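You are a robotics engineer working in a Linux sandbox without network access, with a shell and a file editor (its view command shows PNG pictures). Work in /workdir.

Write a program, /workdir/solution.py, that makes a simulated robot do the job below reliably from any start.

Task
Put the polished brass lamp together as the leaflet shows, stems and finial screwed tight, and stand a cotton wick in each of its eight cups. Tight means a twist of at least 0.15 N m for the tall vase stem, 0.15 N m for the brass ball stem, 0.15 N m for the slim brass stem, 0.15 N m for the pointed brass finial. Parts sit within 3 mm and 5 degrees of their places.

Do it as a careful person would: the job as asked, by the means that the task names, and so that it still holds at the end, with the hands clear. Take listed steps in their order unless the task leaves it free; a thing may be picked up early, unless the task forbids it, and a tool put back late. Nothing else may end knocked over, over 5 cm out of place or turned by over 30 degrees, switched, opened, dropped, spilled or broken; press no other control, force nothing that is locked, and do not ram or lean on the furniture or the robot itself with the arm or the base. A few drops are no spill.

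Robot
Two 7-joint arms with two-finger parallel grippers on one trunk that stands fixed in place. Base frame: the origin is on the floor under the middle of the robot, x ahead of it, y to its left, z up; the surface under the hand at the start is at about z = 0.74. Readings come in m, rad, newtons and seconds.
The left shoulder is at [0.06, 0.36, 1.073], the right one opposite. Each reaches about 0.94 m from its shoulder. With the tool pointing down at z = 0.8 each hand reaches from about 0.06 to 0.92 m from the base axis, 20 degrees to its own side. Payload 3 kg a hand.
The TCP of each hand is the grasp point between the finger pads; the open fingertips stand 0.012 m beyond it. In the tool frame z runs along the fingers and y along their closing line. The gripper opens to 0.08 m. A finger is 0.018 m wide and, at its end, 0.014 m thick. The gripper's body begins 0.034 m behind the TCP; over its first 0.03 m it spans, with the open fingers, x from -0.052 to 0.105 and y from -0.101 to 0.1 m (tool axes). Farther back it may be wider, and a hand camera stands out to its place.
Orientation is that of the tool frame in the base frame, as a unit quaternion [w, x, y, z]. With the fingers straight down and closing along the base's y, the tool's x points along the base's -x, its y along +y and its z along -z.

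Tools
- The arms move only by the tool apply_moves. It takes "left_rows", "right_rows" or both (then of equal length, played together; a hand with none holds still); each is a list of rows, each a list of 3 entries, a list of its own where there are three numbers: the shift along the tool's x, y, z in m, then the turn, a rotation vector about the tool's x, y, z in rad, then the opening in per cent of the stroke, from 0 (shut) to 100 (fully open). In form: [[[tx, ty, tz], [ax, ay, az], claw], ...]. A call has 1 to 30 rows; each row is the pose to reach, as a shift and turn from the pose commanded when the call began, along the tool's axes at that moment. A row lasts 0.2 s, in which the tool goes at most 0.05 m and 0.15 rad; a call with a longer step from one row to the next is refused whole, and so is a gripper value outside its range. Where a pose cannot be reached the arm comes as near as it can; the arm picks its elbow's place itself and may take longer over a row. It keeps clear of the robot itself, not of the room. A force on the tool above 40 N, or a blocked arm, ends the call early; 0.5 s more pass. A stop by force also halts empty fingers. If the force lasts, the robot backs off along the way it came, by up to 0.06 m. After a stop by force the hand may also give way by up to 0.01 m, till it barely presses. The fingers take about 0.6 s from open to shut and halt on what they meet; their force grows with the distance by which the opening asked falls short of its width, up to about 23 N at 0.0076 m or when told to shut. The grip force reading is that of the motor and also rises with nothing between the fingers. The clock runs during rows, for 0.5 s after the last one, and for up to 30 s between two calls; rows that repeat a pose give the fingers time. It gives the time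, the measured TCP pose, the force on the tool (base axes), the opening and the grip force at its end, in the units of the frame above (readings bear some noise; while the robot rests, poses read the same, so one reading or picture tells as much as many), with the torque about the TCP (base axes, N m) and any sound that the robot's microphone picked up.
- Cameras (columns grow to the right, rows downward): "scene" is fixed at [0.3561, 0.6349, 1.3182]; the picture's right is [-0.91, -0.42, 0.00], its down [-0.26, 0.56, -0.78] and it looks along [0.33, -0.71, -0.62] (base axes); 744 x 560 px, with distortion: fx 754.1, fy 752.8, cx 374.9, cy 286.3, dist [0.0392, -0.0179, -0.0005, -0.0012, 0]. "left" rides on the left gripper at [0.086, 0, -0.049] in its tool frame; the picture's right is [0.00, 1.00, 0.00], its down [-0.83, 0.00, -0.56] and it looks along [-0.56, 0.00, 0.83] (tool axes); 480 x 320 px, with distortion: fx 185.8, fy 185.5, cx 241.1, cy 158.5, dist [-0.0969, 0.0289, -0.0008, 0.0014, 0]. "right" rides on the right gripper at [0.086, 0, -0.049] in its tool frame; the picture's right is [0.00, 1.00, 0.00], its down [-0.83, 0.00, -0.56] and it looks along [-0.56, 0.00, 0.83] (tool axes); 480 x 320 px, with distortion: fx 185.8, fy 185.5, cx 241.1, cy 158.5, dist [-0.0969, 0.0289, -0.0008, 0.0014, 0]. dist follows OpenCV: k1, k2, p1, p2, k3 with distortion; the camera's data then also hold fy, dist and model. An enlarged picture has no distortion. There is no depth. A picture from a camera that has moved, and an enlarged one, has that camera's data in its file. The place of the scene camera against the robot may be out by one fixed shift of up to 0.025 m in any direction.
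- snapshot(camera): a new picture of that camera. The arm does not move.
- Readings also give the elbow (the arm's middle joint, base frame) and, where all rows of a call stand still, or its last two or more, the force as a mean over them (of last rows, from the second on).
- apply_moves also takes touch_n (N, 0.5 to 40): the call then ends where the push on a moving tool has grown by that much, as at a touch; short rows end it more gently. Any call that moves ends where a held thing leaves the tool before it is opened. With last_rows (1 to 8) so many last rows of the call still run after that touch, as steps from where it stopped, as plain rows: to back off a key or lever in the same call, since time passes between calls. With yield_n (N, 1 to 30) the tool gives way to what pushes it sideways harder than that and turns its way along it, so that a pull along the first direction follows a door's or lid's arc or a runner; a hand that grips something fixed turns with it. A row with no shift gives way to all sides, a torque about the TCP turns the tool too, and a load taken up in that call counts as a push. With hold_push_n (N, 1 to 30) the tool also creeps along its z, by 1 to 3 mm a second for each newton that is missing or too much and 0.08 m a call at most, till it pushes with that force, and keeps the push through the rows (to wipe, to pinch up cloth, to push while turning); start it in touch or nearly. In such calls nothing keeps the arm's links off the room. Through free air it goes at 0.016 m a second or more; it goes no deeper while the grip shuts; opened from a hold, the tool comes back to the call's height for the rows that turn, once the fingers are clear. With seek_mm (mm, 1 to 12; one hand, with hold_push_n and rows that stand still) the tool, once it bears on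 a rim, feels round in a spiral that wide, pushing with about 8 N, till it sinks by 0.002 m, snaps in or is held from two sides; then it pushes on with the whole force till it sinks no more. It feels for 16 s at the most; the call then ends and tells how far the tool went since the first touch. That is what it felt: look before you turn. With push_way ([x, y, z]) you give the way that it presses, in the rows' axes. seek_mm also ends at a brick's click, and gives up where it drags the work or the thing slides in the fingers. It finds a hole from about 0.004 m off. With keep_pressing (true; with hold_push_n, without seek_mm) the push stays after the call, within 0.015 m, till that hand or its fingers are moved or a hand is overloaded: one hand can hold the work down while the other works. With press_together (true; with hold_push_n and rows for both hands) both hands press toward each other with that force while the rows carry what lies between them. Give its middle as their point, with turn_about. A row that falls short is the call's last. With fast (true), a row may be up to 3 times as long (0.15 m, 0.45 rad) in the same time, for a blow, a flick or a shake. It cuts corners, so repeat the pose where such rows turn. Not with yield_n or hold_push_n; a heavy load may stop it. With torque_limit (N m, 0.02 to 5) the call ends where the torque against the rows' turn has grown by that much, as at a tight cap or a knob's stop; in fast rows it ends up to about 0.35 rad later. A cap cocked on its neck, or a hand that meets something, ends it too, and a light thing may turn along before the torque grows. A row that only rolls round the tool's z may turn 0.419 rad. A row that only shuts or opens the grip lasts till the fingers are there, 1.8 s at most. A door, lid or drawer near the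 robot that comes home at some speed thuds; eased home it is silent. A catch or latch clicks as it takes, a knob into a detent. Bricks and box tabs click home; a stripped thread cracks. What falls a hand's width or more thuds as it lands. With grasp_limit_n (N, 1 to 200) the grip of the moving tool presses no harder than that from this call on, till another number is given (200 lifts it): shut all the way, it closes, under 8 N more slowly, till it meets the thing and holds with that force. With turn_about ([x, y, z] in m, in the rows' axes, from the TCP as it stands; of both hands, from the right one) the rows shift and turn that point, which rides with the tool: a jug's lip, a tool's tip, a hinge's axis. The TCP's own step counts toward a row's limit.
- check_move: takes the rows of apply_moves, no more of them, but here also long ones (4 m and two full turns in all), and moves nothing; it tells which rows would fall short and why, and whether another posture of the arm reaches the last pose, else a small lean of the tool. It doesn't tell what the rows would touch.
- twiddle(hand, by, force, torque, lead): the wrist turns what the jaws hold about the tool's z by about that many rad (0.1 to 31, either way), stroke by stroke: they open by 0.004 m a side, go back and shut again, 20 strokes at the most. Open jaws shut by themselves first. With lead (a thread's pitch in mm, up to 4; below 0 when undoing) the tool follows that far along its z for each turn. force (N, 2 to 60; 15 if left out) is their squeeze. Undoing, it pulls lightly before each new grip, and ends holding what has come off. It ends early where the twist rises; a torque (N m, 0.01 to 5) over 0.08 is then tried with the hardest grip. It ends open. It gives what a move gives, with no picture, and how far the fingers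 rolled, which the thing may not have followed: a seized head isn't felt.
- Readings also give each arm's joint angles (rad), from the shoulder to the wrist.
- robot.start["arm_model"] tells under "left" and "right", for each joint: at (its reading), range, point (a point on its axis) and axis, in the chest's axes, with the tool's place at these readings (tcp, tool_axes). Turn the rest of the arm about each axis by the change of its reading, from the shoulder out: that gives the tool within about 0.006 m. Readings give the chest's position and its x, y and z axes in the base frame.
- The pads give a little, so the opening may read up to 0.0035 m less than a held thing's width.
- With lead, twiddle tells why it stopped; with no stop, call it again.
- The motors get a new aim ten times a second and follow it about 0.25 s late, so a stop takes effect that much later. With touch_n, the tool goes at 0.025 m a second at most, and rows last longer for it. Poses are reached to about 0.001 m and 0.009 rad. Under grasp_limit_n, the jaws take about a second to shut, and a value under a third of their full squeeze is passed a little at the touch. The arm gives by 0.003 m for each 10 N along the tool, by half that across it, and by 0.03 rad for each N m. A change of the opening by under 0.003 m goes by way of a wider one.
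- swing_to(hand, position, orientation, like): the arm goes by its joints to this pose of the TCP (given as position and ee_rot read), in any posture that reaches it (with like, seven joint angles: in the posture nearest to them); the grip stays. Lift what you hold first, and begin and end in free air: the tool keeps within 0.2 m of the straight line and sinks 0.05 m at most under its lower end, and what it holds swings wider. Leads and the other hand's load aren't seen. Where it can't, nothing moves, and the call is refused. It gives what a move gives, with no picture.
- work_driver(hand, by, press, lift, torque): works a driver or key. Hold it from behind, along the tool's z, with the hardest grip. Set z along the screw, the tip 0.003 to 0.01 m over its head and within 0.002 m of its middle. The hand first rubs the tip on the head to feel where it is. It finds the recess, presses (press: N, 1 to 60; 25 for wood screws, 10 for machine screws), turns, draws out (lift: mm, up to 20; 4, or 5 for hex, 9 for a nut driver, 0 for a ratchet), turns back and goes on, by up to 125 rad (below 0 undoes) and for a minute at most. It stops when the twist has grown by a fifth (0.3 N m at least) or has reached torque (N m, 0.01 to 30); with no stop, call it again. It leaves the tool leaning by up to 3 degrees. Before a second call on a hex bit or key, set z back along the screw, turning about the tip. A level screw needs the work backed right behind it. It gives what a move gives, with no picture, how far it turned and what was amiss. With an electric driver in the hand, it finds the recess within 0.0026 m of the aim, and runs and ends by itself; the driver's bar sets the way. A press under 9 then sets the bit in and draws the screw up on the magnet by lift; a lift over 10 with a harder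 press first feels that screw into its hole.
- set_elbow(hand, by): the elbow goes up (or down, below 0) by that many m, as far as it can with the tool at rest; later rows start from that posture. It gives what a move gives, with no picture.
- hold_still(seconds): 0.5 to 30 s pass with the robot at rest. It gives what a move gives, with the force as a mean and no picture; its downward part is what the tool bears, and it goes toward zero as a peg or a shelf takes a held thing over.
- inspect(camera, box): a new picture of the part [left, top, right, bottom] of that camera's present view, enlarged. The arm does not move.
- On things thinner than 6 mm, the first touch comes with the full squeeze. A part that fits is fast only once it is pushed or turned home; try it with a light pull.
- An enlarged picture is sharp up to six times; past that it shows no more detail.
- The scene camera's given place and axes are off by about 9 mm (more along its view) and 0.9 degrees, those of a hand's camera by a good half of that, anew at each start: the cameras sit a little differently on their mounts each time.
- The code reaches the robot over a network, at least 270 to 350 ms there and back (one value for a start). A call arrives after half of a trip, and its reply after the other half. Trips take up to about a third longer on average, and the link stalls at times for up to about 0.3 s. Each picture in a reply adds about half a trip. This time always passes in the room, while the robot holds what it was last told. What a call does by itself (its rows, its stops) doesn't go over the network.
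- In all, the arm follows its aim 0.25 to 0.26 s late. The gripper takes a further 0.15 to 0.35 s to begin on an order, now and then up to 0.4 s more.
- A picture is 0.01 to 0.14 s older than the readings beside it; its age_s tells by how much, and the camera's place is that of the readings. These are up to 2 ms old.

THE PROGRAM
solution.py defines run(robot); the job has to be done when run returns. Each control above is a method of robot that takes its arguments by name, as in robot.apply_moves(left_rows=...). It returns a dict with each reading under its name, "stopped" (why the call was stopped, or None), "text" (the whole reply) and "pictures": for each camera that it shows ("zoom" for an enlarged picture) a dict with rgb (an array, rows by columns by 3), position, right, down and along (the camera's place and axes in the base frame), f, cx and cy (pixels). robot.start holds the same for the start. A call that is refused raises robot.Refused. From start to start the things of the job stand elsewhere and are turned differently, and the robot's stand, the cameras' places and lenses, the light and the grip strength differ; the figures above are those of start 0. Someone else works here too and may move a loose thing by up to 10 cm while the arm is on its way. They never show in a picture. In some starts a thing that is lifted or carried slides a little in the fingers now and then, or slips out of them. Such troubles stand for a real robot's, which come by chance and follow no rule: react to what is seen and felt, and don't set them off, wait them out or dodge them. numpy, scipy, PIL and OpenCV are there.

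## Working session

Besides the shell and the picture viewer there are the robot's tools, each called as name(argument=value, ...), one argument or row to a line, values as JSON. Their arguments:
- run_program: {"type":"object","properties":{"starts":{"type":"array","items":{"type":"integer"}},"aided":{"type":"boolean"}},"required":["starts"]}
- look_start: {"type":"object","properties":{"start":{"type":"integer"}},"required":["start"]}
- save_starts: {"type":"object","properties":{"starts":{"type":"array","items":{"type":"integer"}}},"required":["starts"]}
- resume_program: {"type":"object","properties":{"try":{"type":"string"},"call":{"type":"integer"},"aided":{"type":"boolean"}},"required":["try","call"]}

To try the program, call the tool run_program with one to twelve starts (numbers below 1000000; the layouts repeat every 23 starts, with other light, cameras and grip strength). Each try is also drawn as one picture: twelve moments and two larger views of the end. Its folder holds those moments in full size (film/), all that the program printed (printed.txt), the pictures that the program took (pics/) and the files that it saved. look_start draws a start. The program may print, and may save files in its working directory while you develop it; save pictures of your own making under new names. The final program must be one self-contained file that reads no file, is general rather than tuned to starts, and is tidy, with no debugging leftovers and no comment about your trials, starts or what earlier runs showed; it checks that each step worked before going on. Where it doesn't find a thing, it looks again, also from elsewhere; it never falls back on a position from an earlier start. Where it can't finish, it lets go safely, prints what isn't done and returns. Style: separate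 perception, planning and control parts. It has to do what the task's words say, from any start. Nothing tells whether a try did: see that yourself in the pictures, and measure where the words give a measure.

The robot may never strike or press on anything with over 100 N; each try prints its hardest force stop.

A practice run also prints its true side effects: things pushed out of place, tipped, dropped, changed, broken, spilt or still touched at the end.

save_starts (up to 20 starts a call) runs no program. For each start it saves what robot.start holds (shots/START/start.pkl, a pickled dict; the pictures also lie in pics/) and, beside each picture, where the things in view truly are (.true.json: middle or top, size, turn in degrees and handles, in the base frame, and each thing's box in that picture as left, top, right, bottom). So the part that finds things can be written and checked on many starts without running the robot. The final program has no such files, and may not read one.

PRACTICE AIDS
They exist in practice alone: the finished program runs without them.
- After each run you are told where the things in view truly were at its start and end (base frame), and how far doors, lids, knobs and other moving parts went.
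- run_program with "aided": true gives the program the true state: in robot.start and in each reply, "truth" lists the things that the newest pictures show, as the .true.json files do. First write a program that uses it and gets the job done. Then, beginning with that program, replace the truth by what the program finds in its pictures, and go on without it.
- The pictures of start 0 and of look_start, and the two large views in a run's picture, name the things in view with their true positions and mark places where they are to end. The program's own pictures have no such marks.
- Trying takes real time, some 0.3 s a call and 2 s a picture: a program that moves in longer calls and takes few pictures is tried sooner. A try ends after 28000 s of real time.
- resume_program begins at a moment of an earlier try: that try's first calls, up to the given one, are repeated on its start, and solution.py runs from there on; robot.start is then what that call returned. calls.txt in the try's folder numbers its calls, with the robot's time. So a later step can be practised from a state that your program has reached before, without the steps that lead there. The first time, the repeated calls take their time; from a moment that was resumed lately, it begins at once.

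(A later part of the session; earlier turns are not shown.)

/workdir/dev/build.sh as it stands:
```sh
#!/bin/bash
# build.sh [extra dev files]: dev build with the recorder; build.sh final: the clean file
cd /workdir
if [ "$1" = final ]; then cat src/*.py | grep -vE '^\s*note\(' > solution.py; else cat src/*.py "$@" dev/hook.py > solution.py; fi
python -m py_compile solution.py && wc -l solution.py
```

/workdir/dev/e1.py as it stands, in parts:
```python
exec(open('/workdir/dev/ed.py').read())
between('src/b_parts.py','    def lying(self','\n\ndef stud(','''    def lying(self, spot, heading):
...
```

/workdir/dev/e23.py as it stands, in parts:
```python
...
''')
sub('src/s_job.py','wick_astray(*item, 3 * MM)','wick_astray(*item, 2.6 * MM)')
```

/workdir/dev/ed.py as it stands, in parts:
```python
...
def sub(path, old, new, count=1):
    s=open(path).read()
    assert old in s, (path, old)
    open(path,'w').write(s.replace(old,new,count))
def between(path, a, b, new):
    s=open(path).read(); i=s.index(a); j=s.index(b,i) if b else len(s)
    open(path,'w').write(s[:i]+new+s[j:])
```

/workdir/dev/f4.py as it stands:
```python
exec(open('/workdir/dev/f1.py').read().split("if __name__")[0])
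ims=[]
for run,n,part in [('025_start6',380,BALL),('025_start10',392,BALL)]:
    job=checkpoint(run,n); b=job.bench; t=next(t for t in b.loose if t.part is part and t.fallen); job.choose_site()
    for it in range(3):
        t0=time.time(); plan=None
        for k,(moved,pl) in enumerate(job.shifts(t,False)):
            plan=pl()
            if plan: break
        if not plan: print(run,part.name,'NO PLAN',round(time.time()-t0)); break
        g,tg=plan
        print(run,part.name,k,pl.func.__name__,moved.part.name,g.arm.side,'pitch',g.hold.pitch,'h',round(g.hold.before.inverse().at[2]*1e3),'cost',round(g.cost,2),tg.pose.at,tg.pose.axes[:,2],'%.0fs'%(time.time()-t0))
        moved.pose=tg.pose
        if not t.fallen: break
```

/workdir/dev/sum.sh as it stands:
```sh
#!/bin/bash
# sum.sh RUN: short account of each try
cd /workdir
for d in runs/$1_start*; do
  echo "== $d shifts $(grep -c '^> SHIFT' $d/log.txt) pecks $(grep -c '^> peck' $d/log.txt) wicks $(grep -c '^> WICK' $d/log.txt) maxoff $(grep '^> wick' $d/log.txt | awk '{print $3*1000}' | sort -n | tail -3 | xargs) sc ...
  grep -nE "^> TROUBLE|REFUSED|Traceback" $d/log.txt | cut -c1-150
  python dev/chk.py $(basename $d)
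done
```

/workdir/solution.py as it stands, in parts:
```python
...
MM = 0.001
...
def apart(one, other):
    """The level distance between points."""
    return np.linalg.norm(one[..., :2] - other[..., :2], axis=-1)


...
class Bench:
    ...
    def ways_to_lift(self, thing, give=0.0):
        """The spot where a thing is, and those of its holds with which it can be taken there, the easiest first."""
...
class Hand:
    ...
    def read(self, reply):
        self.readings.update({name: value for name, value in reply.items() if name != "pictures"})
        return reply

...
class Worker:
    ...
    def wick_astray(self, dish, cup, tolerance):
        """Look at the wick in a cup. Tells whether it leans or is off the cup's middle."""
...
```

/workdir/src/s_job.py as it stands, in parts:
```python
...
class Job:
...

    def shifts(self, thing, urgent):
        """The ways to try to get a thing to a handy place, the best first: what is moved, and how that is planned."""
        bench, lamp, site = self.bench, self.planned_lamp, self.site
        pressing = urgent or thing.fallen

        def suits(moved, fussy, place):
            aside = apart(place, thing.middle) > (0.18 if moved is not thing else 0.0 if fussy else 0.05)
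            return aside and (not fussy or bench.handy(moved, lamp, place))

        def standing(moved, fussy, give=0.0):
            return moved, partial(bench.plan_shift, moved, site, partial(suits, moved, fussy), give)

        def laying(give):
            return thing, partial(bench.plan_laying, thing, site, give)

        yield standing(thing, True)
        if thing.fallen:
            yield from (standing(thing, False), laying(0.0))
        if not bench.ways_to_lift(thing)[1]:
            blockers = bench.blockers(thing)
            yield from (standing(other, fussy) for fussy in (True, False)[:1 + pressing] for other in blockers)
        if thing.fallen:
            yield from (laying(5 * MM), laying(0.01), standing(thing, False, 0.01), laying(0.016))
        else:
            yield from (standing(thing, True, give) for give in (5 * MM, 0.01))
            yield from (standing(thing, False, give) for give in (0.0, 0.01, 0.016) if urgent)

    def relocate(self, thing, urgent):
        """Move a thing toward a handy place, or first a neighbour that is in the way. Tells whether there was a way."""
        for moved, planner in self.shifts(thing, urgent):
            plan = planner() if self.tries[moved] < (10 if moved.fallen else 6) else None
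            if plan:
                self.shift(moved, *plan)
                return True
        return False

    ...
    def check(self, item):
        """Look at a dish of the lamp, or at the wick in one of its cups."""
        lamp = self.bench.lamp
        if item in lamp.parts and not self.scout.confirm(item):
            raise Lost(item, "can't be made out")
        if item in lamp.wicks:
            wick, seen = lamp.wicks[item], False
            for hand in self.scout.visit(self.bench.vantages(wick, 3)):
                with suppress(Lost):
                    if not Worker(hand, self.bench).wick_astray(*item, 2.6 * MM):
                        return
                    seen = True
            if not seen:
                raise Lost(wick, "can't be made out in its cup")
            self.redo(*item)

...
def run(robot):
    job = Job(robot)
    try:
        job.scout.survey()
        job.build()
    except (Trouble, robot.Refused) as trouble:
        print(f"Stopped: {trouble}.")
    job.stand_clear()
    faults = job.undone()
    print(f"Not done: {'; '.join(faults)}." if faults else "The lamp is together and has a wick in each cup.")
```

```bash
cd /workdir; dev/build.sh final; dev/sum.sh 026 2>&1 | cut -c1-330
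```

```text
2885 solution.py
== runs/026_start69 shifts 4 pecks 18 wicks 8 maxoff 1.127 1.153 1.17 screwed TT TT TT TT
674 apply [ 0.661 -0.021] [(5, 39, [(-176, -0.9, 0.8, 0, 0), (-105, -0.9, -0.2, 0, 0), (-33, 0.1, -0.2, 0, 0), (39, 0.6, -0.5, 0, 0), (111, -0.9, 0.1, 0, 0)]), (3, 63, [(-175, 0.2, 1.6, 0, 0), (-57, 1.3, -0.3, 0, 0), (60, -1.1, -2.4, 0, 0)])]
== runs/026_start71 shifts 4 pecks 15 wicks 10 maxoff 1.562 2.013 2.434 screwed TT TT TT TT
291:> TROUBLE Lost the flat ring is not where it was
732 set_e [0.499 0.079] [(5, 39, [(-177, 0.1, -0.2, 0, 0), (-106, -0.6, -1.2, 0, 0), (-32, 0.4, 1.2, 0, 0), (39, 0.6, -0.5, 0, 0), (111, 0, -0.2, 0, 0)]), (3, 89, [(-149, 0.3, 1.2, 0, 0), (-30, 1.1, 0.9, 0, 0), (89, 0, -0.2, 0, 0)])]
== runs/026_start73 shifts 4 pecks 12 wicks 8 maxoff 0.7174 0.7444 0.8591 screwed TT TT TT TT
626 apply [0.629 0.031] [(5, 36, [(-108, -0, 0.2, 0, 0), (-35, -1, 1.1, 0, 0), (37, 0.2, 0.5, 0, 0), (108, -1, 0.1, 0, 0), (179, 0, -1, 0, 0)]), (3, 109, [(-132, -0.4, -1, 0, 0), (-9, -0.4, 1.5, 0, 0), (109, 1.5, -0.1, 0, 0)])]
== runs/026_start74 shifts 1 pecks 10 wicks 8 maxoff 0.9668 1.077 1.16 screwed TT TT TT TT
568 apply [0.59 0.05] [(5, 52, [(-164, 0.4, -0.2, 0, 0), (-92, -1, 0.1, 0, 0), (-20, -1.3, -0.2, 0, 0), (52, 0, 0.2, 0, 0), (125, 1.2, 0.8, 0, 0)]), (3, 54, [(-65, 0.2, 0.7, 0, 0), (52, 0.6, -1.5, 0, 0), (175, -0.8, 0.6, 0, 0)])]
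== runs/026_start75 shifts 2 pecks 16 wicks 8 maxoff 1.116 1.234 1.42 screwed TT TT TT TT
184:> TROUBLE Lost the bell collar is not where it was
652 apply [ 0.615 -0.027] [(5, 36, [(-108, -2.2, 0.5, 0, 0), (-35, -1, 1.1, 0, 0), (36, 1, -0, 0, 0), (106, 0.4, -2.4, 0, 0), (179, -1, -1, 0, 0)]), (3, 84, [(-159, -1, -2.1, 0, 0), (-34, -0.3, 1.5, 0, 0), (83, 1.4, -1.1, 0, 0)])]
== runs/026_start77 shifts 5 pecks 16 wicks 8 maxoff 1.963 2.006 2.073 screwed TT TT TT TT
709 apply [0.649 0.004] [(5, 49, [(-170, -0, -3, 0, 0), (-96, -2.7, -0.9, 0, 0), (-22, -0.5, 1.1, 0, 0), (49, 0.4, -0.1, 0, 0), (120, 0.3, -1.2, 0, 0)]), (3, 74, [(-169, 1.9, -2.3, 0, 0), (-45, 0.3, 0.8, 0, 0), (74, 0.9, -0.4, 0, 0)])]
== runs/026_start78 shifts 6 pecks 11 wicks 8 maxoff 0.9654 0.9818 1.043 screwed TT TT TT TT
130:> TROUBLE Lost the cotton wick is not where it was
682 set_e [ 0.62  -0.048] [(5, 41, [(-174, 0.4, 1.6, 0, 0), (-103, -0.4, -0.1, 0, 0), (-31, -0.1, -0.1, 0, 0), (41, -1, 0, 0, 0), (115, -0.3, 2.1, 0, 0)]), (3, 113, [(-128, 0.6, -0.7, 0, 0), (-8, 0.4, -0.5, 0, 0), (114, -0.2, 0.6, 0, 0)])]
== runs/026_start82 shifts 5 pecks 14 wicks 8 maxoff 1.375 1.489 1.561 screwed TT TT TT TT
655 set_e [ 0.628 -0.041] [(5, 40, [(-176, -1.9, -0.2, 0, 0), (-103, -1.4, 0.7, 0, 0), (-31, 1.3, 0.6, 0, 0), (40, 0.5, -0.2, 0, 0), (111, 0, -1.3, 0, 0)]), (3, 61, [(-58, -0.1, 1, 0, 0), (60, 1.1, -0.7, 0, 0), (180, 0, -0.8, 0, 0)])]
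== runs/026_start83 shifts 4 pecks 14 wicks 8 maxoff 1.051 1.137 1.215 screwed TT TT TT TT
645 apply [ 0.66  -0.001] [(5, 49, [(-168, -1.6, -0.6, 0, 0), (-95, 0.2, 0.4, 0, 0), (-23, -0.2, 0.2, 0, 0), (48, 0.3, -1.5, 0, 0)]), (3, 96, [(-146, -0.3, -1.5, 0, 0), (-23, -0.6, 1.2, 0, 0), (96, 1.3, 0.2, 0, 0)])]
== runs/026_start85 shifts 4 pecks 13 wicks 8 maxoff 1.692 1.735 2.237 screwed TT TT TT TT
661 apply [0.539 0.053] [(5, 35, [(-109, -0.6, -0, 0, 0), (-37, -0.6, -0.1, 0, 0), (36, 1, 1, 0, 0), (106, 1.3, -1.5, 0, 0), (178, 0, -0.9, 0, 0)]), (3, 107, [(-134, 1, -0.9, 0, 0), (-12, 2.1, 0.6, 0, 0), (108, 1.2, 0.5, 0, 0)])]
== runs/026_start86 shifts 4 pecks 12 wicks 9 maxoff 1.669 1.73 2.186 screwed TT TT TT TT
432:> TROUBLE Lost the five-cup dish has slipped out of the fingers
698 apply [ 0.658 -0.012] [(5, 40, [(-177, 0.1, -1.3, 0, 0), (-104, -0.2, -0, 0, 0), (-33, -1.3, -1, 0, 0), (40, -0.3, 0.4, 0, 0), (113, -1.1, 1.3, 0, 0)]), (3, 64, [(-175, 2.2, 0.7, 0, 0), (-57, 0.5, -0.5, 0, 0), (65, -0.7, 0.5, 0, 0)])]
== runs/026_start88 shifts 2 pecks 10 wicks 8 maxoff 1.094 1.176 1.196 screwed TT TT TT TT
600 apply [0.636 0.007] [(5, 59, [(-158, 0.4, -1.5, 0, 0), (-85, -0.8, -0.3, 0, 0), (-13, -1.4, -0.4, 0, 0), (58, -0.9, -0.7, 0, 0), (131, 0.4, 0.1, 0, 0)]), (3, 60, [(-60, 1.1, -0.1, 0, 0), (59, -0.6, -0.9, 0, 0), (180, 1, 0, 0, 0)])]
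```

```bash
cd /workdir && grep -E "^> (WICK|floor|cup|wick|hold cotton|held cotton|sight five|sight three|confirm)" runs/026_start77/log.txt | sed -n '/WICK/,$p' | cut -c1-200 | sed -e 's/cotton_wick/w/' | head -110; cat dev/w1.py
```

```text
> WICK w[ 621.8 -186.9  740. ] right 0 0.4307
> held w[ 622.2 -188.2  740.1] P[ 0.2 -0.8 19.4][ -0.2  -0.  -40. ]
> hold w[706.  -15.  989.9] P[706.  -15.  989.6][ -0.1  -0.  -10.2] 1 0.8889 0.0003134 P[ 0.2 -0.8 19.8][ -0.2  -0.  -40. ]
> sight five-cup_dish[647.8   5.9 924. ] P[649.6   3.2 924. ][  0.    0.  -19.6] 0.7744
> hold w[708.2 -16.9 959.7] P[708.2 -16.9 959.4][ -0.1  -0.  -10.2] 1 0.8704 0.0002928 P[ 0.2 -0.9 19.7][ -0.2  -0.  -40. ]
> floor [-0.45  0.31  0.  ]
> cup [ 0.37 -0.44  0.35]
> wick 0.0003731 0.013
> WICK w[650.3 220.3 740. ] left 0 0.4047
> held w[650.2 222.5 740.5] P[ 1.   1.6 19. ][-0.1  0.2 40.1]
> hold w[687.2  52.6 989.2] P[687.2  52.7 988.7][-0.2  0.  20. ] 0.9322 0.8772 0.0004744 P[ 1.   1.6 19.5][-0.1  0.2 40.1]
> sight five-cup_dish[649.6   3.2 924. ] P[647.9   6.1 924. ][ 0.   0.  52.3] 0.665
> hold w[685.8  54.7 959.2] P[685.9  54.8 958.8][-0.2  0.1 20. ] 1 0.875 0.0004316 P[ 1.   1.6 19.5][-0.1  0.2 40.1]
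> floor [-0.74 -0.02  0.  ]
> cup [-0.06  0.51  0.56]
> wick 0.0003514 0.02882
> WICK w[517.2 -60.7 740. ] left 0.2 0.7568
> held w[513.4 -57.3 740.5] P[ 4.5  1.7 20.1][-0.1 11.5 -0. ]
> hold w[613.   57.8 988.6] P[613.   57.8 987.8][ -0.3  -0.  -30.2] 0.7705 0.8525 0.0007758 P[ 4.7  1.7 20.8][-0.1 11.5 -0. ]
> sight five-cup_dish[647.9   6.1 924. ] P[646.8   7.  924. ][  0.    0.  -19.5] 0.6596
> hold w[610.9  58.4 958.9] P[610.9  58.4 958.2][ -0.3  -0.  -30.2] 0.9016 0.8361 0.0007271 P[ 4.7  1.6 20.8][-0.1 11.5 -0. ]
> floor [-0.08  0.35  0.  ]
> cup [ 0.12 -0.54  0.93]
> wick 6.286e-05 0.02318
> WICK w[ 550.5 -200.2  740. ] right 0 0.3603
> held w[ 550.9 -201.8  740. ] P[-0.2 -0.9 19.6][  0.   -0.1 -89.7]
> hold w[587.  -10.6 989.6] P[587.  -10.6 989.4][  0.1  -0.1 -59.9] 1 0.931 0.0002738 P[-0.2 -0.9 19.9][  0.   -0.1 -89.7]
> sight five-cup_dish[646.8   7.  924. ] P[648.9   3.4 924. ][  0.    0.  -19.7] 0.7409
> hold w[589.1 -13.3 959.4] P[589.1 -13.3 959.1][  0.1  -0.1 -59.9] 0.9821 0.9061 0.0002903 P[-0.2 -0.9 19.9][  0.   -0.1 -89.7]
> floor [-0.17 -0.33  0.  ]
> cup [0.02 0.35 0.25]
> wick 0.001001 0.005482
> WICK w[ 596.5 -223.8  740. ] right 0 0.4079
> held w[ 596.1 -224.4  740.1] P[ 0.5 -0.9 19.4][-0. -0. 10.]
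> hold w[647.5 -58.5 989.1] P[647.5 -58.5 988.8][-0.1 -0.1 30. ] 1 0.9636 0.0003088 P[ 0.5 -0.9 19.7][-0. -0. 10.]
> sight five-cup_dish[648.9   3.4 924. ] P[649.2   3.  924. ][  0.    0.  -19.7] 0.829
> hold w[647.6 -58.8 959. ] P[647.6 -58.8 958.8][-0.1 -0.1 30. ] 1 0.9643 0.0002545 P[ 0.5 -0.8 19.6][-0. -0. 10.]
> floor [0.02 0.52 0.  ]
> cup [-0.09  0.15  0.22]
> wick 0.0008756 0.01449
> sight five-cup_dish[649.2   3.  924. ] P[647.9   5.9 924. ][  0.    0.  -19.6] 0.6583
> confirm five-cup_dish[651.6   4.1 924. ] P[648.2   6.4 924. ][  0.    0.  -23.8] 0.5955
> wick 0.002006 0.03141
> wick 0.0005289 0.002484
> wick 0.0006504 0.007516
> wick 0.001321 0.01291
> wick 0.002073 0.02045
> sight three-cup_dish[556.8 361.4 740. ] P[555.6 362.1 740. ][ 0.   0.  -5.4] 0.8854
> sight three-cup_dish[555.6 362.1 740. ] P[555.4 362.2 740. ][ 0.   0.  -5.3] 0.9238
> sight three-cup_dish[ 648.     6.8 1014. ] P[ 647.5    6.5 1014. ][  0.    0.  -47.6] 0.7369
> sight three-cup_dish[ 647.5    6.5 1014. ] P[ 647.     6.3 1014. ][  0.    0.  -47.5] 0.6794
> confirm five-cup_dish[651.2   4.  924. ] P[647.6   6.6 924. ][  0.    0.  -23.7] 0.623
> confirm three-cup_dish[ 647.6    6.6 1014. ] P[ 646.9    6.6 1014. ][  0.    0.  -45.8] 0.7297
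> WICK w[ 797.9 -239.2  740. ] right 0 1.399
> held w[ 798.3 -240.7  740. ] P[ 0.3 -0.8 21.1][ -0.    0.4 -20. ]
> hold w[ 678.7  -26.7 1079. ] P[ 678.7  -26.7 1078.7][  0.   -0.1 -49.9] 0.9833 0.9831 0.0002725 P[ 0.3 -0.8 21.4][ -0.    0.4 -20. ]
> sight three-cup_dish[ 646.9    6.6 1014. ] P[ 647.8    3.4 1014. ][  0.    0.  -46.2] 0.7457
> hold w[ 678.7  -29.5 1049.1] P[ 678.7  -29.5 1048.8][ -0.   -0.1 -49.9] 0.8879 0.853 0.0003162 P[ 0.3 -0.7 21.4][ -0.    0.4 -20. ]
> floor [0.11 0.57 0.  ]
> cup [0.51 0.09 0.17]
> wick 0.0007129 0.02068
> WICK w[ 625.3 -303.2  740. ] right 0 0.9012
> held w[ 625.6 -304.3  740. ] P[ 0.4 -0.9 20.8][ -0.   -0.2 -30.1]
> hold w[ 659.2   46.4 1079.1] P[ 659.2   46.4 1078.9][ 0.  -0.2 20.2] 0.9889 0.9872 0.0002085 P[ 0.4 -0.9 21. ][ -0.   -0.2 -30.1]
> sight three-cup_dish[ 647.8    3.4 1014. ] P[ 648.4    4.2 1014. ][ 0.   0.  73.8] 0.6809
> hold w[ 661.5   47.8 1049.2] P[ 661.5   47.8 1049. ][ 0.  -0.2 20.2] 0.9773 0.9917 0.0002144 P[ 0.4 -0.9 21. ][ -0.   -0.2 -30.1]
> floor [ 0.48 -0.37  0.  ]
> cup [ 0.45 -0.35  0.21]
> wick 0.0004238 0.004003
> WICK w[ 619.9 -360.2  740. ] right 0 1.139
> held w[ 619.3 -359.7  739.9] P[ 1.6 -0.7 19.5][  0.1  -0.2 110.2]
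> hold w[ 602.7   -6.7 1079. ] P[ 602.7   -6.6 1078.8][ -0.2   0.1 -80.1] 0.9982 0.9981 0.0002275 P[ 1.6 -0.7 19.8][  0.1  -0.2 110.2]
> sight three-cup_dish[ 648.4    4.2 1014. ] P[ 647.4    4.8 1014. ][  0.    0.  -46.2] 0.8007
> hold w[ 602.    -5.9 1049.1] P[ 602.    -5.8 1048.9][ -0.1   0.2 -80.1] 0.9555 0.9612 0.0002096 P[ 1.6 -0.7 19.8][  0.1  -0.2 110.2]
> floor [0.56 0.23 0.  ]
> cup [0.5  0.38 0.65]
> wick 0.001697 0.01192
> confirm five-cup_dish[647.4   4.8 924. ] P[647.8   6.8 924. ][  0.    0.  -23.7] 0.5759
> confirm three-cup_dish[ 647.8    6.8 1014. ] P[ 647.6    6.6 1014. ][  0.    0.  -45.9] 0.7596
> wick 0.001416 0.00778
> wick 0.0008763 0.005876
> wick 0.0004417 0.008155
> wick 0.001536 0.003647
> wick 0.001963 0.01039
> wick 0.001076 0.0102
> wick 0.000905 0.01207
> wick 0.001892 0.007073
"""true wick offsets in the tool frame, right after placing"""
exec(open('/workdir/dev/lib.py').read())
import re
def bboxoff(part,yaw):
    pts=[]
    for c in part.cups:
        a=np.arctan2(c[1],c[0]); r=np.hypot(*c[:2]); pts+=[c[:2]+.0151*np.array([np.cos(t),np.sin(t)]) for t in np.linspace(0,6.28,40)]
    pts+=[part.solids[0].radius*np.array([np.cos(t),np.sin(t)]) for t in np.linspace(0,6.28,60)]
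    pts=np.array(pts); return turn(UP*yaw)[:2,:2]@((pts.max(0)+pts.min(0))/2)
A=[]
for d in sorted(glob.glob('/workdir/runs/019_*')+glob.glob('/workdir/runs/020_*')):
    R=records(os.path.basename(d)); L=open(d+'/log.txt').read().split('\n'); rows=[]
    for i,l in enumerate(L):
        if not l.startswith('> cup'): continue
        m=re.match(r'#(\d+) \S+ apply (.)',L[i+2]) if i+2<len(L) else None
        if not m: continue
        n=int(m.group(1)); side='left' if m.group(2)=='l' else 'right'; r=R[n][2]; T=r['truth']
        q=r[side+'_ee_rot']; ax=Rotation.from_quat(q[1:]+q[:1]).as_matrix(); at=np.array(r[side+'_position'])
        part,name=(DISH5,'five-cup oil dish') if at[2]<1.05 else (DISH3,'three-cup oil dish')
        t=next((t for t in T if t['name']==name),None); st=[s['centre'][:2] for s in T if s['name'] in('tall vase stem','brass ball stem','brass lamp foot')]
        if not t or not st: continue
        yaw=np.radians(t['yaw']-90); c1=np.mean(st,0); c2=np.array(t['centre'][:2])-bboxoff(part,yaw)
        dish=Thing(part,upright(*(.3*c1+.7*c2),t['foot_top_z'][0],yaw))
        fl=min((dish.floor_of(c) for c in range(len(part.cups))),key=lambda f:apart(f,at))
        w=[x for x in T if 'wick' in x['name'] and np.linalg.norm(np.array(x['centre'])-fl-UP*.0176)<.008]
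        if not w: continue
        e=np.r_[np.array(w[0]['centre'][:2])-fl[:2],0]; y=ax[:,1]; x=np.cross(y,-UP)
        cup=np.array(re.search(r'\[(.*?)\]',l).group(1).split(),float)
        chk=next((k for k in L[i:i+8] if k.startswith('> wick')),'0 0 0')
        pitch=np.arcsin(ax[2,0])
        rows.append((side=='left',part is DISH5,pitch,e@x*1e3,e@y*1e3,cup@x,cup@y,float(chk.split()[2])*1e3,np.linalg.norm(c2-c1)*1e3))
    if rows:
        rows=np.array(rows); A.append(rows)
        print(os.path.basename(d),*['%s x %.1f y %.1f |'%('L' if s else 'R',*rows[rows[:,0]==s][:,3:5].mean(0)) for s in (1,0) if (rows[:,0]==s).any()],'max %.1f'%np.hypot(rows[:,3],rows[:,4]).max(),'dishoff %.1f'%rows[:,8].mean())
A=np.concatenate(A); np.save('/workdir/tmp/w1.npy',A)
print(A.mean(0).round(2),A.std(0).round(2)); print(np.corrcoef(A[:,[2,3,4,5,6]].T).round(2))
for k in (0,1): print(A[A[:,1]==k].mean(0).round(2))
print(np.sort(np.hypot(A[:,3],A[:,4]))[-10:].round(1))

np.set_printoptions(precision=2)
print(A[np.argsort(-np.hypot(A[:,3],A[:,4]))][:15])
print(np.corrcoef(np.hypot(A[:,3],A[:,4]),A[:,7])[0,1], np.corrcoef(A[:,3],A[:,5])[0,1],np.corrcoef(A[:,4],A[:,6])[0,1])
```

```bash
cd /workdir && cat src/c_view.py src/e_calib.py src/f_stereo.py
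```

```text
# --------------------------------------------------------------------------
# Perception
# --------------------------------------------------------------------------


class Camera:
    """What is learnt of a hand camera: how it sits on its mount, and what looks grey to it."""

    def __init__(self):
        self.mount = Pose(np.zeros(3))
        self.grey = np.ones(3, np.float32)
        self.margin = 8 * MM

    def learn_grey(self, views):
        """Most of what is dim in pictures of the table is grey."""
        colours = np.concatenate([view.rgb[:view.size[1] // 2:4, ::4].reshape(-1, 3) for view in views]).astype(float)
        colours = colours[(colours.sum(1) > 90) & (colours.sum(1) < 400)]
        if len(colours):
            self.grey = np.median(colours / colours.mean(1, keepdims=True), axis=0).astype(np.float32)


class View:
    """One picture with its camera's geometry. Blockers tell which points the robot itself hides."""

    def __init__(self, picture, camera, blockers=()):
        self.camera = camera
        self.blockers = blockers
        self.rgb = picture["rgb"]
        self.size = np.array(self.rgb.shape[1::-1])
        axes = np.array([picture["right"], picture["down"], picture["along"]], float).T
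        self.stated = Pose(np.array(picture["position"], float), Rotation.from_matrix(axes).as_matrix())
        self.focal = np.array([picture["f"], picture.get("fy", picture["f"])], float)
        self.centre = np.array([picture["cx"], picture["cy"]], float)
        self.dist = np.array(picture.get("dist", np.zeros(5)), float)

    @property
    def pose(self):
        return self.stated @ self.camera.mount

    def pixels(self, local):
        """Project points given in the camera's own frame."""
        depth = np.maximum(local[..., 2], 1e-4)
        x, y = np.clip(local[..., 0] / depth, -3, 3), np.clip(local[..., 1] / depth, -3, 3)
        if self.dist.any():
            k1, k2, p1, p2, k3 = self.dist
            square = x * x + y * y
            gain = 1 + square * (k1 + square * (k2 + square * k3))
            x, y = (x * gain + 2 * p1 * x * y + p2 * (square + 2 * x * x),
                    y * gain + p1 * (square + 2 * y * y) + 2 * p2 * x * y)
        return np.stack([x, y], -1) * self.focal + self.centre

    def project(self, points):
        return self.pixels(self.pose.inward(points))

    def rays(self, pixels):
        """The ways in which these pixels look, in the base frame."""
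        matrix = np.array([[self.focal[0], 0, self.centre[0]], [0, self.focal[1], self.centre[1]], [0, 0, 1]])
        flat = cv2.undistortPointsIter(np.array(pixels, float).reshape(-1, 1, 2), matrix, self.dist, None, None,
                                       (cv2.TERM_CRITERIA_COUNT, 20, 0))[:, 0]
        return unit(np.c_[flat, np.ones(len(flat))] @ self.pose.axes.T).reshape(*np.shape(pixels)[:-1], 3)

    def onto_level(self, pixel, height):
        """The point at this height that the pixel shows."""
        ray = self.rays(pixel)
        return self.pose.at + ray * (height - self.pose.at[2]) / ray[2]

    def scale(self, point):
        """Pixels to the metre at this point."""
        return self.focal[0] / max(self.pose.inward(point)[2], 0.02)

    def shows(self, points, border=2):
        pixels = self.project(points)
        shown = ((pixels >= border) & (pixels < self.size - 1 - border)).all(-1)
        for blocker in self.blockers:
            shown &= ~blocker.hides(points, self.pose.at)
        return shown

    def colours(self, blur=0.0):
        balanced = self.rgb.astype(np.float32) / self.camera.grey
        return cv2.GaussianBlur(balanced, (0, 0), blur) if blur else balanced

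    @cached_property
    def brass(self):
        """How much each pixel looks like brass, from 0 to 1."""
        red, green, blue = np.moveaxis(self.colours(0.7), -1, 0)
        yellow = (green - blue) / (red + green + blue + 25)
        redness = (red - green) / (np.abs(red - blue) + 10)
        brass = np.clip((yellow - 0.07) / 0.07, 0, 1) * np.clip((0.56 - redness + (yellow - 0.12) * 2) / 0.1, 0, 1)
        glare = (self.rgb[..., 0] >= 250) & (self.rgb[..., 1] >= 235)
        labels, count = ndimage.label(glare)
        if count:
            grown = ndimage.grey_dilation(labels, size=(5, 5)) * ~glare
            warm = ndimage.sum_labels((red - blue) / (red + 20) - 0.22, grown, np.arange(1, count + 1))
            brass[np.r_[False, warm > 0][labels]] = 1
        return brass

    @cached_property
    def features(self):
        """Brightness and yellowness, scaled so that an edge counts alike in both."""
        red, green, blue = np.moveaxis(self.colours(0.8), -1, 0)
        total = red + green + blue
        return np.dstack([0.5 * np.log(total + 90), 2.5 * (green - blue) / (total + 45)])

    @cached_property
    def slopes(self):
        return slopes_of(self.features).reshape(*self.size[::-1], 4)


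def slopes_of(features):
    """How each feature changes along the rows and down the columns."""
    return np.stack([cv2.Sobel(features, cv2.CV_32F, *order, scale=1 / 8) for order in ((1, 0), (0, 1))], -1)


def squareness(slopes, normals, noise):
    """How clearly there is an edge across these normals, from 0 to 1."""
    across = ((slopes * normals[..., None, :]).sum(-1) ** 2).sum(-1)
    return (across / ((slopes ** 2).sum((-2, -1)) + noise ** 2)) ** 2


def sample(image, pixels):
    """Read an image between its pixels."""
    flat = pixels.reshape(-1, 2).astype(np.float32)
    padded = np.resize(flat, (-(-max(len(flat), 1) // 256), 256, 2))
    values = cv2.remap(image, padded, None, cv2.INTER_LINEAR, borderMode=cv2.BORDER_REPLICATE)
    return values.reshape(-1, *image.shape[2:])[:len(flat)].reshape(*pixels.shape[:-1], *image.shape[2:])


@dataclass
class Model:
    """Solids that move as one, and where they are."""

    solids: tuple
    pose: Pose

    def hides(self, points, eye):
        points, eye = self.pose.inward(points), self.pose.inward(eye)
        return np.any([solid.hides(points, eye) for solid in self.solids], axis=0)

    def edges(self, view, others=(), gap=6):
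        """The edges in view, every gap pixels: points in the model's frame, outward normals, is-limb."""
        eye = view.pose.at
        spacing = max(gap / view.scale(self.pose.at), 0.8 * MM)
        found = [solid.edges(self.pose.inward(eye), spacing) for solid in self.solids]
        points, tangents, outward, limb = (np.concatenate(column) for column in zip(*found))
        places = self.pose.outward(points)
        keep = view.shows(places, 4)
        for model in (self, *others):
            keep[keep] = ~model.hides(places[keep], eye)
        pixels = view.project(places[keep])
        along = unit(view.project(self.pose.outward(points[keep] + 1e-4 * tangents[keep])) - pixels)
        normals = np.c_[along[:, 1], -along[:, 0]]
        away = view.project(self.pose.outward(points[keep] + 1e-4 * outward[keep])) - pixels
        return points[keep], normals * np.where((normals * away).sum(1) < 0, -1, 1)[:, None], limb[keep]

    def silhouette(self, view):
        mask = np.zeros(view.size[::-1], np.uint8)
        for solid in self.solids:
            rings = np.round(view.project(self.pose.outward(solid.rings(24))) * 8).astype(np.int32)
            for i in range(len(rings) - 1):
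                cv2.fillConvexPoly(mask, cv2.convexHull(rings[i:i + 2].reshape(-1, 2)), 1, shift=3)
        return mask


def find_edges(features, pixels, normals, reach):
    """Look along each normal for the clearest edge near by. Gives its offset in pixels and its clearness."""
    count = int(reach) + 2
    offsets = np.arange(-count, count + 1.0)
    across = np.array([-2.0, 0.0, 2.0])[:, None, None, None] * np.c_[normals[:, 1], -normals[:, 0]][:, None]
    strips = sample(features, pixels[:, None] + offsets[:, None] * normals[:, None] + across).mean(0)
    slopes = np.linalg.norm(strips[:, 2:] - strips[:, :-2], axis=-1) / 2
    before, here, after = slopes[:, :-2], slopes[:, 1:-1], slopes[:, 2:]
    merit = np.sqrt(here) * ((here >= before) & (here > after)) / (1 + (offsets[2:-2] / (0.8 * reach)) ** 2)
    rows, best = np.arange(len(pixels)), merit.argmax(1)
    before, here, after = before[rows, best], here[rows, best], after[rows, best]
    fraction = np.clip(0.5 * (after - before) / np.maximum(2 * here - before - after, 1e-6), -0.5, 0.5)
    return offsets[2:-2][best] + fraction, np.clip((here - 0.006) / 0.018, 0, 1) * (merit[rows, best] > 0)


class Trace:
    """A model's edges matched to those of one picture."""

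    def __init__(self, view, model, reach, others=()):
        self.view = view
        self.points, self.normals, self.limb = model.edges(view, others)
        self.scale = view.scale(model.pose.at)
        pixels = view.project(model.pose.outward(self.points))
        self.reach = np.clip(reach * self.scale, 2.5, 30)
        offsets, self.clear = find_edges(view.features, pixels, self.normals, self.reach)
        self.found = pixels + offsets[:, None] * self.normals

    def misses(self, pose):
        """How far each edge in the picture lies outside the model's, in metres at the model."""
        return ((self.found - self.view.project(pose.outward(self.points))) * self.normals).sum(1) / self.scale

    def support(self, pose):
        """The share of the model's limb that the picture bears out."""
        close = abs(self.misses(pose)) < max(0.6 * MM, 1.0 / self.scale)
        return (self.clear * close)[self.limb].sum() / max(self.limb.sum(), 20)

    def detail(self, pose):
        """How exactly the picture shows all the model's edges. This tells parts of like outline apart."""
        return (self.clear * np.exp(-(self.misses(pose) / (0.3 * MM)) ** 2)).sum() / max(len(self.clear), 20)


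def solve(misses, weights, widths, priors, rounds=4):
    """Robust least squares. The unknowns start at zero, and each is held there by its prior deviation."""
    values = np.zeros(len(priors))
    start = misses(values)
    slopes = np.stack([(misses(1e-5 * step) - start) / 1e-5 for step in np.eye(len(priors))], 1)
    for _ in range(rounds):
        errors = start + slopes @ values
        trust = weights / (widths ** 2 + errors ** 2) ** 2 * widths ** 2 / 4
        system = slopes.T @ (slopes * trust[:, None]) + np.diag(np.asarray(priors) ** -2.0)
        values = np.linalg.solve(system, -slopes.T @ (trust * start))
    return values


def nudged(pose, step, pivot=0.0):
    """The pose after a shift and a turn (base axes) about the point at this height of its own axis."""
    centre = pose.outward(UP * pivot)
    rotation = turn(step[3:6])
    return Pose(centre + step[:3] + rotation @ (pose.at - centre), rotation @ pose.axes)


def fit(model, views, freedom, reach=3 * MM, others=(), pivot=0.0):
    """Fit a model to pictures. Freedom lists shifts and turns (6 numbers each) by which it may be out.

    Gives the pose and the share of the model's limb that the pictures bear out.
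    """
    freedom = np.array(freedom, float)
    pose, traces = model.pose, []
    for width in np.geomspace(max(reach, 0.8 * MM), 0.8 * MM, 5):
        traces = [Trace(view, Model(model.solids, pose), width, others) for view in views]
        traces = [trace for trace in traces if len(trace.points) > 8]
        if not traces:
            return model.pose, 0.0
        weights = np.concatenate([trace.clear * np.where(trace.limb, 1, 0.5) for trace in traces])
        widths = np.concatenate([np.full(len(trace.points), 0.4 * trace.reach / trace.scale) for trace in traces])

        def misses(values, pose=pose, traces=traces):
            moved = nudged(pose, values @ freedom, pivot)
            return np.concatenate([trace.misses(moved) for trace in traces])

        pose = nudged(pose, solve(misses, weights, widths, np.ones(len(freedom))) @ freedom, pivot)
    return pose, float(np.mean([trace.support(pose) for trace in traces]))


SLIDING = np.diag([5 * MM, 5 * MM, 0, 0, 0, 0.2])[[0, 1, 5]]
STANDING = np.diag([5 * MM, 5 * MM, 3 * MM, 0, 0, 0.2])[[0, 1, 2, 5]]
TUMBLING = np.diag([5 * MM, 5 * MM, 4 * MM, 0.2, 0.2, 0.2])


def calibrate(sightings):
    """Adjust the cameras' mounts and the things' poses till all pictures agree.

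    Sightings are pairs of a view and a brass thing in it that stands on the table.
    """
    traces = []
    for view, thing in sightings:
        pose, support = locate(thing, view, 0.02)
        pose, support = fit(Model(thing.part.solids, pose), [view], STANDING, 2 * MM)
        if support > 0.3:
            if thing.part.cups:
                slip = wrap(pose.yaw - thing.pose.yaw, 2 * np.pi / len(thing.part.cups))
                pose = upright(*pose.at, thing.pose.yaw + slip)
            traces.append((Trace(view, Model(thing.part.solids, pose), MM), thing))
    if not traces:
        raise Trouble("no brass part could be made out")
    cameras = list(dict.fromkeys(trace.view.camera for trace, _ in traces))
    things = list(dict.fromkeys(thing for _, thing in traces))
    priors = np.r_[np.tile([0.006] * 3 + [0.012] * 3, len(cameras)), np.tile([0.02, 0.02, 0.2], len(things))]

    for width in np.array([10, 4, 1.5, 0.8, 0.5, 0.4, 0.3]) * MM:
        if width < MM:
            traces = [(Trace(trace.view, thing.model, 2.5 * width), thing) for trace, thing in traces]
        mounts, poses = [camera.mount for camera in cameras], [thing.pose for thing in things]

        def misses(values, mounts=mounts, poses=poses, traces=traces):
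            for camera, mount, step in zip(cameras, mounts, values[:6 * len(cameras)].reshape(-1, 6)):
                camera.mount = mount @ Pose(step[:3], turn(step[3:]))
            for thing, pose, (x, y, yaw) in zip(things, poses, values[6 * len(cameras):].reshape(-1, 3)):
                thing.pose = nudged(pose, np.array([x, y, 0, 0, 0, yaw * bool(thing.part.cups)]))
            return np.concatenate([trace.misses(thing.pose) for trace, thing in traces])

        weights = np.concatenate([trace.clear * np.where(trace.limb, 1, 0.5) * 40 / max(len(trace.points), 40)
                                  for trace, _ in traces])
        widths = np.concatenate([np.full(len(trace.points), max(width, 0.8 / trace.scale)) for trace, _ in traces])
        misses(solve(misses, weights, widths, priors))
    for camera in cameras:
        camera.margin = 2.5 * MM


class Plain:
    """A whole picture made grey and free of distortion, for matching with others."""

    WINDOW = (5, 5)

    def __init__(self, view):
        self.pose = view.pose
        self.size = tuple(int(n) for n in view.size)
        focal = 0.92 * view.focal[0]
        self.matrix = np.array([[focal, 0, self.size[0] / 2], [0, focal, self.size[1] / 2], [0, 0, 1]])
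        columns, rows = np.meshgrid(np.arange(self.size[0]), np.arange(self.size[1]))
        local = np.dstack([columns, rows, np.ones_like(rows)]) @ np.linalg.inv(self.matrix).T
        self.rays = (local @ self.pose.axes.T).astype(np.float32)
        self.grey = sample(np.log(view.colours(0.6).mean(2) + 30), view.pixels(local))
        self.usable = view.shows(self.pose.outward(local)).astype(np.uint8)
        self.usable = cv2.erode(self.usable, np.ones(self.WINDOW, np.uint8), borderValue=0)
        self.grey -= cv2.GaussianBlur(self.grey, (0, 0), 4)
        self.mean = cv2.blur(self.grey, self.WINDOW)
        self.spread = np.sqrt(np.maximum(cv2.blur(self.grey ** 2, self.WINDOW) - self.mean ** 2, 0))

    def likeness(self, other, height, chosen):
        """How alike two pictures are at the chosen pixels, if these lie at this height, and where that is known."""
        shift = np.outer(self.pose.at - other.pose.at, UP) / (height - self.pose.at[2])
        warp = other.matrix @ other.pose.axes.T @ (np.eye(3) + shift) @ self.pose.axes @ np.linalg.inv(self.matrix)
        grey = cv2.warpPerspective(other.grey, warp, self.size, flags=cv2.INTER_LINEAR | cv2.WARP_INVERSE_MAP)
        known = cv2.warpPerspective(other.usable, warp, self.size, flags=cv2.INTER_NEAREST | cv2.WARP_INVERSE_MAP)
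        mean, square, product = (cv2.blur(image, self.WINDOW).ravel()[chosen]
                                 for image in (grey, grey * grey, grey * self.grey))
        spread = np.sqrt(np.maximum(square - mean ** 2, 0) + 1e-4)
        likeness = (product - mean * self.mean.ravel()[chosen]) / (spread * self.spread.ravel()[chosen])
        return np.maximum(likeness, 0), known.ravel()[chosen]

    def points(self, others):
        """Sweep a level plane upward and place each edge of the picture where the others match it best."""
        rays = self.rays.reshape(-1, 3)
        edges = cv2.Canny(np.clip(128 + 200 * self.grey, 0, 255).astype(np.uint8), 25, 50, L2gradient=True)
        chosen = np.flatnonzero(((edges > 0) & (self.spread > 0.025) & (self.usable > 0)).ravel() & (rays[:, 2] < -0.2))
        depth = self.pose.at[2] - TABLE_Z
        heights = self.pose.at[2] - np.geomspace(depth + 0.015, 0.11, 70)
        scores = np.zeros((len(heights), len(chosen)), np.float32)
        for row, height in zip(scores, heights):
            likeness, known = np.array([self.likeness(other, height, chosen) for other in others]).swapaxes(0, 1)
            row[:] = ((likeness * known).sum(0) + 0.3) / (known.sum(0) + 0.8) * (known.sum(0) >= 2)
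        best = scores[1:-1].argmax(0) + 1
        below, peak, above = (scores[best + step, np.arange(len(chosen))] for step in (-1, 0, 1))
        fraction = np.clip(0.5 * (above - below) / np.maximum(2 * peak - below - above, 1e-6), -0.5, 0.5)
        found = np.interp(best + fraction, np.arange(len(heights)), heights)
        elsewhere = abs(heights[:, None] - heights[best]) > 0.015
        sure = peak > np.maximum(0.6, (scores * elsewhere).max(0) + 0.06)
        rays = rays[chosen[sure]]
        return self.pose.at + rays * ((found[sure] - self.pose.at[2]) / rays[:, 2])[:, None]


def stereo_points(views):
    """Points on the edges of all that stands on the table, kept where several pictures agree on them."""
    plains = [Plain(view) for view in views]
    clouds = []
    for plain in plains:
        def unlikeness(other, plain=plain):
            span = np.linalg.norm(other.pose.at - plain.pose.at)
            return span + 0.15 * np.linalg.norm(other.pose.axes[:, 2] - plain.pose.axes[:, 2]) + (span < 0.03)

        cloud = plain.points(sorted(plains, key=unlikeness)[:5])
        clouds.append(cloud[((cloud[:, :2] > AREA[0]) & (cloud[:, :2] < AREA[1])).all(1)])
    points = np.concatenate(clouds)
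    agreed = sum(np.isfinite(cKDTree(cloud).query(points, k=[2], distance_upper_bound=5 * MM)[0][:, 0])
                 for cloud in clouds)
    return points[agreed >= 3]


@dataclass
class Board:
    """A leaflet that leans on its stand. The pose is on its lower edge, with y up its face and z out of it."""

    pose: Pose
    width: float
    length: float = 0.32

    def holds(self, points):
        """Tell which points lie on it or behind it."""
        local = self.pose.inward(points)
        return (abs(local[..., 0]) < self.width / 2 + 0.012) & (local[..., 2] < 0.012)

    def hides(self, points, eye):
        points, eye = self.pose.inward(points), self.pose.inward(eye)
        share = abs(points[..., 2:]) / (abs(points[..., 2:]) + abs(eye[2]) + 1e-9)
        crossing = points + (eye - points) * share
        within = (abs(crossing[..., 0]) < self.width / 2) & (crossing[..., 1] < self.length)
        return within & (points[..., 2] * eye[2] < 0)

    def distance(self, points):
        """How far these points are from it, with all that is behind it taken as solid."""
        local = self.pose.inward(points)
        over = points[..., 2] - TABLE_Z - self.length * self.pose.axes[2, 1]
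        ahead, aside = np.maximum(local[..., 2], over), abs(local[..., 0]) - self.width / 2
        return np.hypot(np.maximum(ahead, 0), np.maximum(aside, 0)) + np.minimum(np.maximum(ahead, aside), 0)


def find_boards(points):
    """Leaflets that lean on their stands."""
    boards = []
    chance = np.random.default_rng(0)
    points = points[points[:, 2] > TABLE_Z + 0.025]
    while len(points) > 300:
        trios = points[cKDTree(points).query(points[chance.integers(len(points), size=600)], k=300)[1]]
        trios = trios[np.arange(600)[:, None], chance.integers(100, 300, size=(600, 3))]
        normals = unit(np.cross(trios[:, 1] - trios[:, 0], trios[:, 2] - trios[:, 0]))
        normals *= np.sign(normals[:, 2:])
        counts = [(abs((points - trio[0]) @ normal) < 3 * MM).sum() * (0.25 < normal[2] < 0.75)
                  for trio, normal in zip(trios, normals)]
        middle, normal = trios[np.argmax(counts), 0], normals[np.argmax(counts)]
        for width in (4 * MM, 3 * MM, 3 * MM, 2.5 * MM):
            across = unit(np.cross(UP, normal))
            near = points[abs((points - middle) @ normal) < width]
            places = np.sort(near @ across)
            run = max(np.split(places, np.flatnonzero(np.diff(places) > 0.06) + 1), key=len)
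            near = near[(near @ across >= run[0]) & (near @ across <= run[-1])]
            if len(near) < 300:
                return boards
            middle = near.mean(0)
            normal = np.linalg.svd(near - middle, full_matrices=False)[2][2]
            normal *= np.sign(normal[2])
        low, high = np.quantile((near - middle) @ across, [0.002, 0.998])
        slope = np.cross(normal, across)
        if high - low < 0.12 or not 0.25 < normal[2] < 0.75 or np.ptp(near @ slope) < 0.05:
            return boards
        foot = middle + across * (low + high) / 2 + slope * (TABLE_Z - middle[2]) / slope[2]
        boards.append(Board(Pose(foot, np.c_[across, slope, normal]), high - low + 4 * MM))
        points = points[~boards[-1].holds(points)]
    return boards


def rate_wick(views, spot):
    """Tell how well the pictures show a wick's limb near this spot, on the table or just above it, and where."""
    shifts = np.array(list(itertools.product(range(-4, 5, 2), range(-4, 5, 2), (0, 4)))) * MM
    ratings = []
    for view in clearest(views, spot, 6, 8):
        points, normals, limb = Model(WICK.solids, Pose(spot)).edges(view, gap=1.5)
        if limb.sum() > 8:
            slopes = sample(view.slopes, view.project(spot + points[limb] + shifts[:, None]))
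            ratings.append(squareness(slopes.reshape(len(shifts), -1, 2, 2), normals[limb], 0.01).mean(1))
    if not ratings:
        return 0.0, spot
    rating = np.sort(ratings, axis=0)[len(ratings) // 3:].mean(0)
    return rating.max(), spot + shifts[rating.argmax()]


def wick_spots(views, allowed, least):
    """Places where a wick seems to be, the likeliest first. Seen from above, a wick is a small round edge."""
    cell, reach = 2.4 * MM, 4
    grid = area_grid(cell, TABLE_Z + 0.009)
    total, weight = np.zeros((2, *grid.shape[:2]))
    for view in views:
        steepness = unit(view.pose.at - grid)[..., 2]
        rows, columns = np.nonzero(steepness > 0.78)
        window = np.s_[rows.min():rows.max(), columns.min():columns.max()]
        slopes = slopes_of(sample(view.features, view.project(grid[window])))
        share = view.shows(grid[window]) * (steepness[window] > 0.78) * steepness[window] ** 4
        for angle in np.arange(6) * np.pi / 6:
            normal = np.array([np.cos(angle), np.sin(angle)], np.float32)
            edge, step = squareness(slopes, normal, 0.008), np.round(reach * normal[::-1]).astype(int)
            total[window] += share * (np.roll(edge, step, (0, 1)) + np.roll(edge, -step, (0, 1))) / 12
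        weight[window] += share
    score = total / np.maximum(weight, 0.5)
    peaks = np.argwhere((score == ndimage.maximum_filter(score, 9)) & (score > 0.25))
    spots = [on_table(grid[i, j]) for i, j in peaks[np.argsort(-score[tuple(peaks.T)])]]
    rated = [rate_wick(views, spot) for spot in itertools.islice(filter(allowed, spots), 24)]
    return [spot for rating, spot in sorted(rated, key=lambda pair: -pair[0]) if rating > least]


def surest_wicks(results, known):
    """Pick the wicks from examined spots, the surest first, each at a place of its own."""
    wicks = list(known)
    for support, thing in sorted((option for options in results for option in options), key=lambda option: -option[0]):
        if support > 0.58 and all(np.linalg.norm(thing.middle - other.middle) > 0.017 for other in wicks):
            wicks.append(thing)
    return wicks[len(known):]
```

```bash
cd /workdir && python - <<'E'
exec(open('/workdir/dev/ed.py').read())
S='src/s_job.py'
sub(S,'wick_astray(*item, 2.6 * MM)','wick_astray(*item, 2.3 * MM)')
sub(S,'''    except (Trouble, robot.Refused) as trouble:
        print(f"Stopped''','''    except Exception as trouble:  # Whatever ends the job, the hands still have to let go safely.
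        print(f"Stopped''')
between(S,'''    def shifts(self, thing, urgent):''','''    def relocate(''','''    def shifts(self, thing, urgent):
        """The ways to try to get a thing to a handy place, the best first: what is moved, and how that is planned."""
        bench, lamp = self.bench, self.planned_lamp

        def elsewhere(moved, place):
            return apart(place, thing.middle) > (0.05 if moved is thing else 0.18)

        def handy(moved, place):
            return (moved is thing or elsewhere(moved, place)) and bench.handy(moved, lamp, place)

        def standing(moved, suits, give=0.0):
            return moved, partial(bench.plan_shift, moved, self.site, partial(suits, moved), give)

        def laying(give):
            return thing, partial(bench.plan_laying, thing, self.site, give)

        yield standing(thing, handy)
        if thing.fallen:
            yield from (standing(thing, elsewhere), laying(0.0))
        blockers = [] if bench.ways_to_lift(thing)[1] else bench.blockers(thing)
        yield from (standing(other, handy) for other in blockers)
        if thing.fallen:
            yield from (laying(5 * MM), laying(0.01), standing(thing, elsewhere, 0.01), laying(0.016))
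        else:
            yield from (standing(thing, handy, give) for give in (5 * MM, 0.01))
            yield from (standing(thing, elsewhere, give) for give in (0.0, 0.01, 0.016) if urgent)
        yield from (standing(other, elsewhere) for other in blockers if urgent or thing.fallen)

''')
E
dev/build.sh final; awk 'length>120' solution.py | wc -l; grep -nE "note\(|print\(|open\(|truth|pickle" solution.py; python - <<'E'
import ast,re
src=open('/workdir/solution.py').read(); t=ast.parse(src)
names=[n.name for n in ast.walk(t) if isinstance(n,(ast.FunctionDef,ast.ClassDef))]+[x.id for n in t.body if isinstance(n,ast.Assign) for tg in n.targets for x in ast.walk(tg) if isinstance(x,ast.Name)]
print('unused',[n for n in set(names) if len(re.findall(r'\b'+n+r'\b',src))<2])
for f in ast.walk(t):
    if isinstance(f,ast.FunctionDef):
        st={n.id for n in ast.walk(f) if isinstance(n,ast.Name) and isinstance(n.ctx,ast.Store)}|{a.arg for a in f.args.args}
        ld={n.id for n in ast.walk(f) if isinstance(n,ast.Name) and isinstance(n.ctx,ast.Load)}
        u={x for x in st-ld if not x.startswith('_') and x!='self'}
        if u: print(f.name,u)
for n in t.body:
    if isinstance(n,(ast.Import,ast.ImportFrom)):
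        for a in n.names:
            k=a.asname or a.name
            if len(re.findall(r'\b'+k+r'\b',src))<2: print('import',k)
E
sed -i "s/^for run,n,part in \[.*\]:/for run,n,part in [('025_start6',380,BALL),CASES[0],CASES[2]]:/" dev/f4.py; python dev/f4.py; (timeout 900 python dev/m1.py 6 move | tail -3) & (timeout 900 python dev/m1.py 8 drop | tail -3); wait
```

```text
2886 solution.py
0
2883:        print(f"Stopped: {trouble}.")
2886:    print(f"Not done: {'; '.join(faults)}." if faults else "The lamp is together and has a wick in each cup.")
unused ['__matmul__']
025_start6 ball stem 3 plan_laying ball stem right pitch 1.57 h 19 cost 1.48 [ 0.5656 -0.2498  0.7678] [-0.2548 -0.9179 -0.3043] 15s
025_start6 ball stem 0 plan_shift ball stem right pitch -1.4 h 26 cost 2.78 [ 0.57 -0.25  0.74] [0. 0. 1.] 2s
023_start2 cotton wick 2 plan_laying cotton wick right pitch -1.9 h 11 cost 1.06 [ 0.4225 -0.3491  0.7499] [-0.2673  0.9628 -0.0392] 6s
023_start2 cotton wick 0 plan_shift cotton wick right pitch 0.8 h 18 cost 2.99 [ 0.42 -0.35  0.74] [0. 0. 1.] 3s
023_start5 tall vase stem 2 plan_laying tall vase stem right pitch -2.15 h 20 cost 2.61 [ 0.482  -0.32    0.7596] [-0.9988  0.     -0.0492] 1s
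023_start5 tall vase stem 0 plan_shift tall vase stem right pitch -1.4 h 50 cost 1.76 [ 0.48 -0.32  0.74] [0. 0. 1.] 1s
done 1664.7000000001087 575 []
HOPELESS the ball stem was not found
done 1086.2000000000528 470 ['the ball stem is not on the lamp', 'the five-cup dish is not on the lamp', 'the slim stem is not on the lamp', 'the three-cup dish is not on the lamp', 'the finial is not on the lamp', '8 of the cups have no wick']
```

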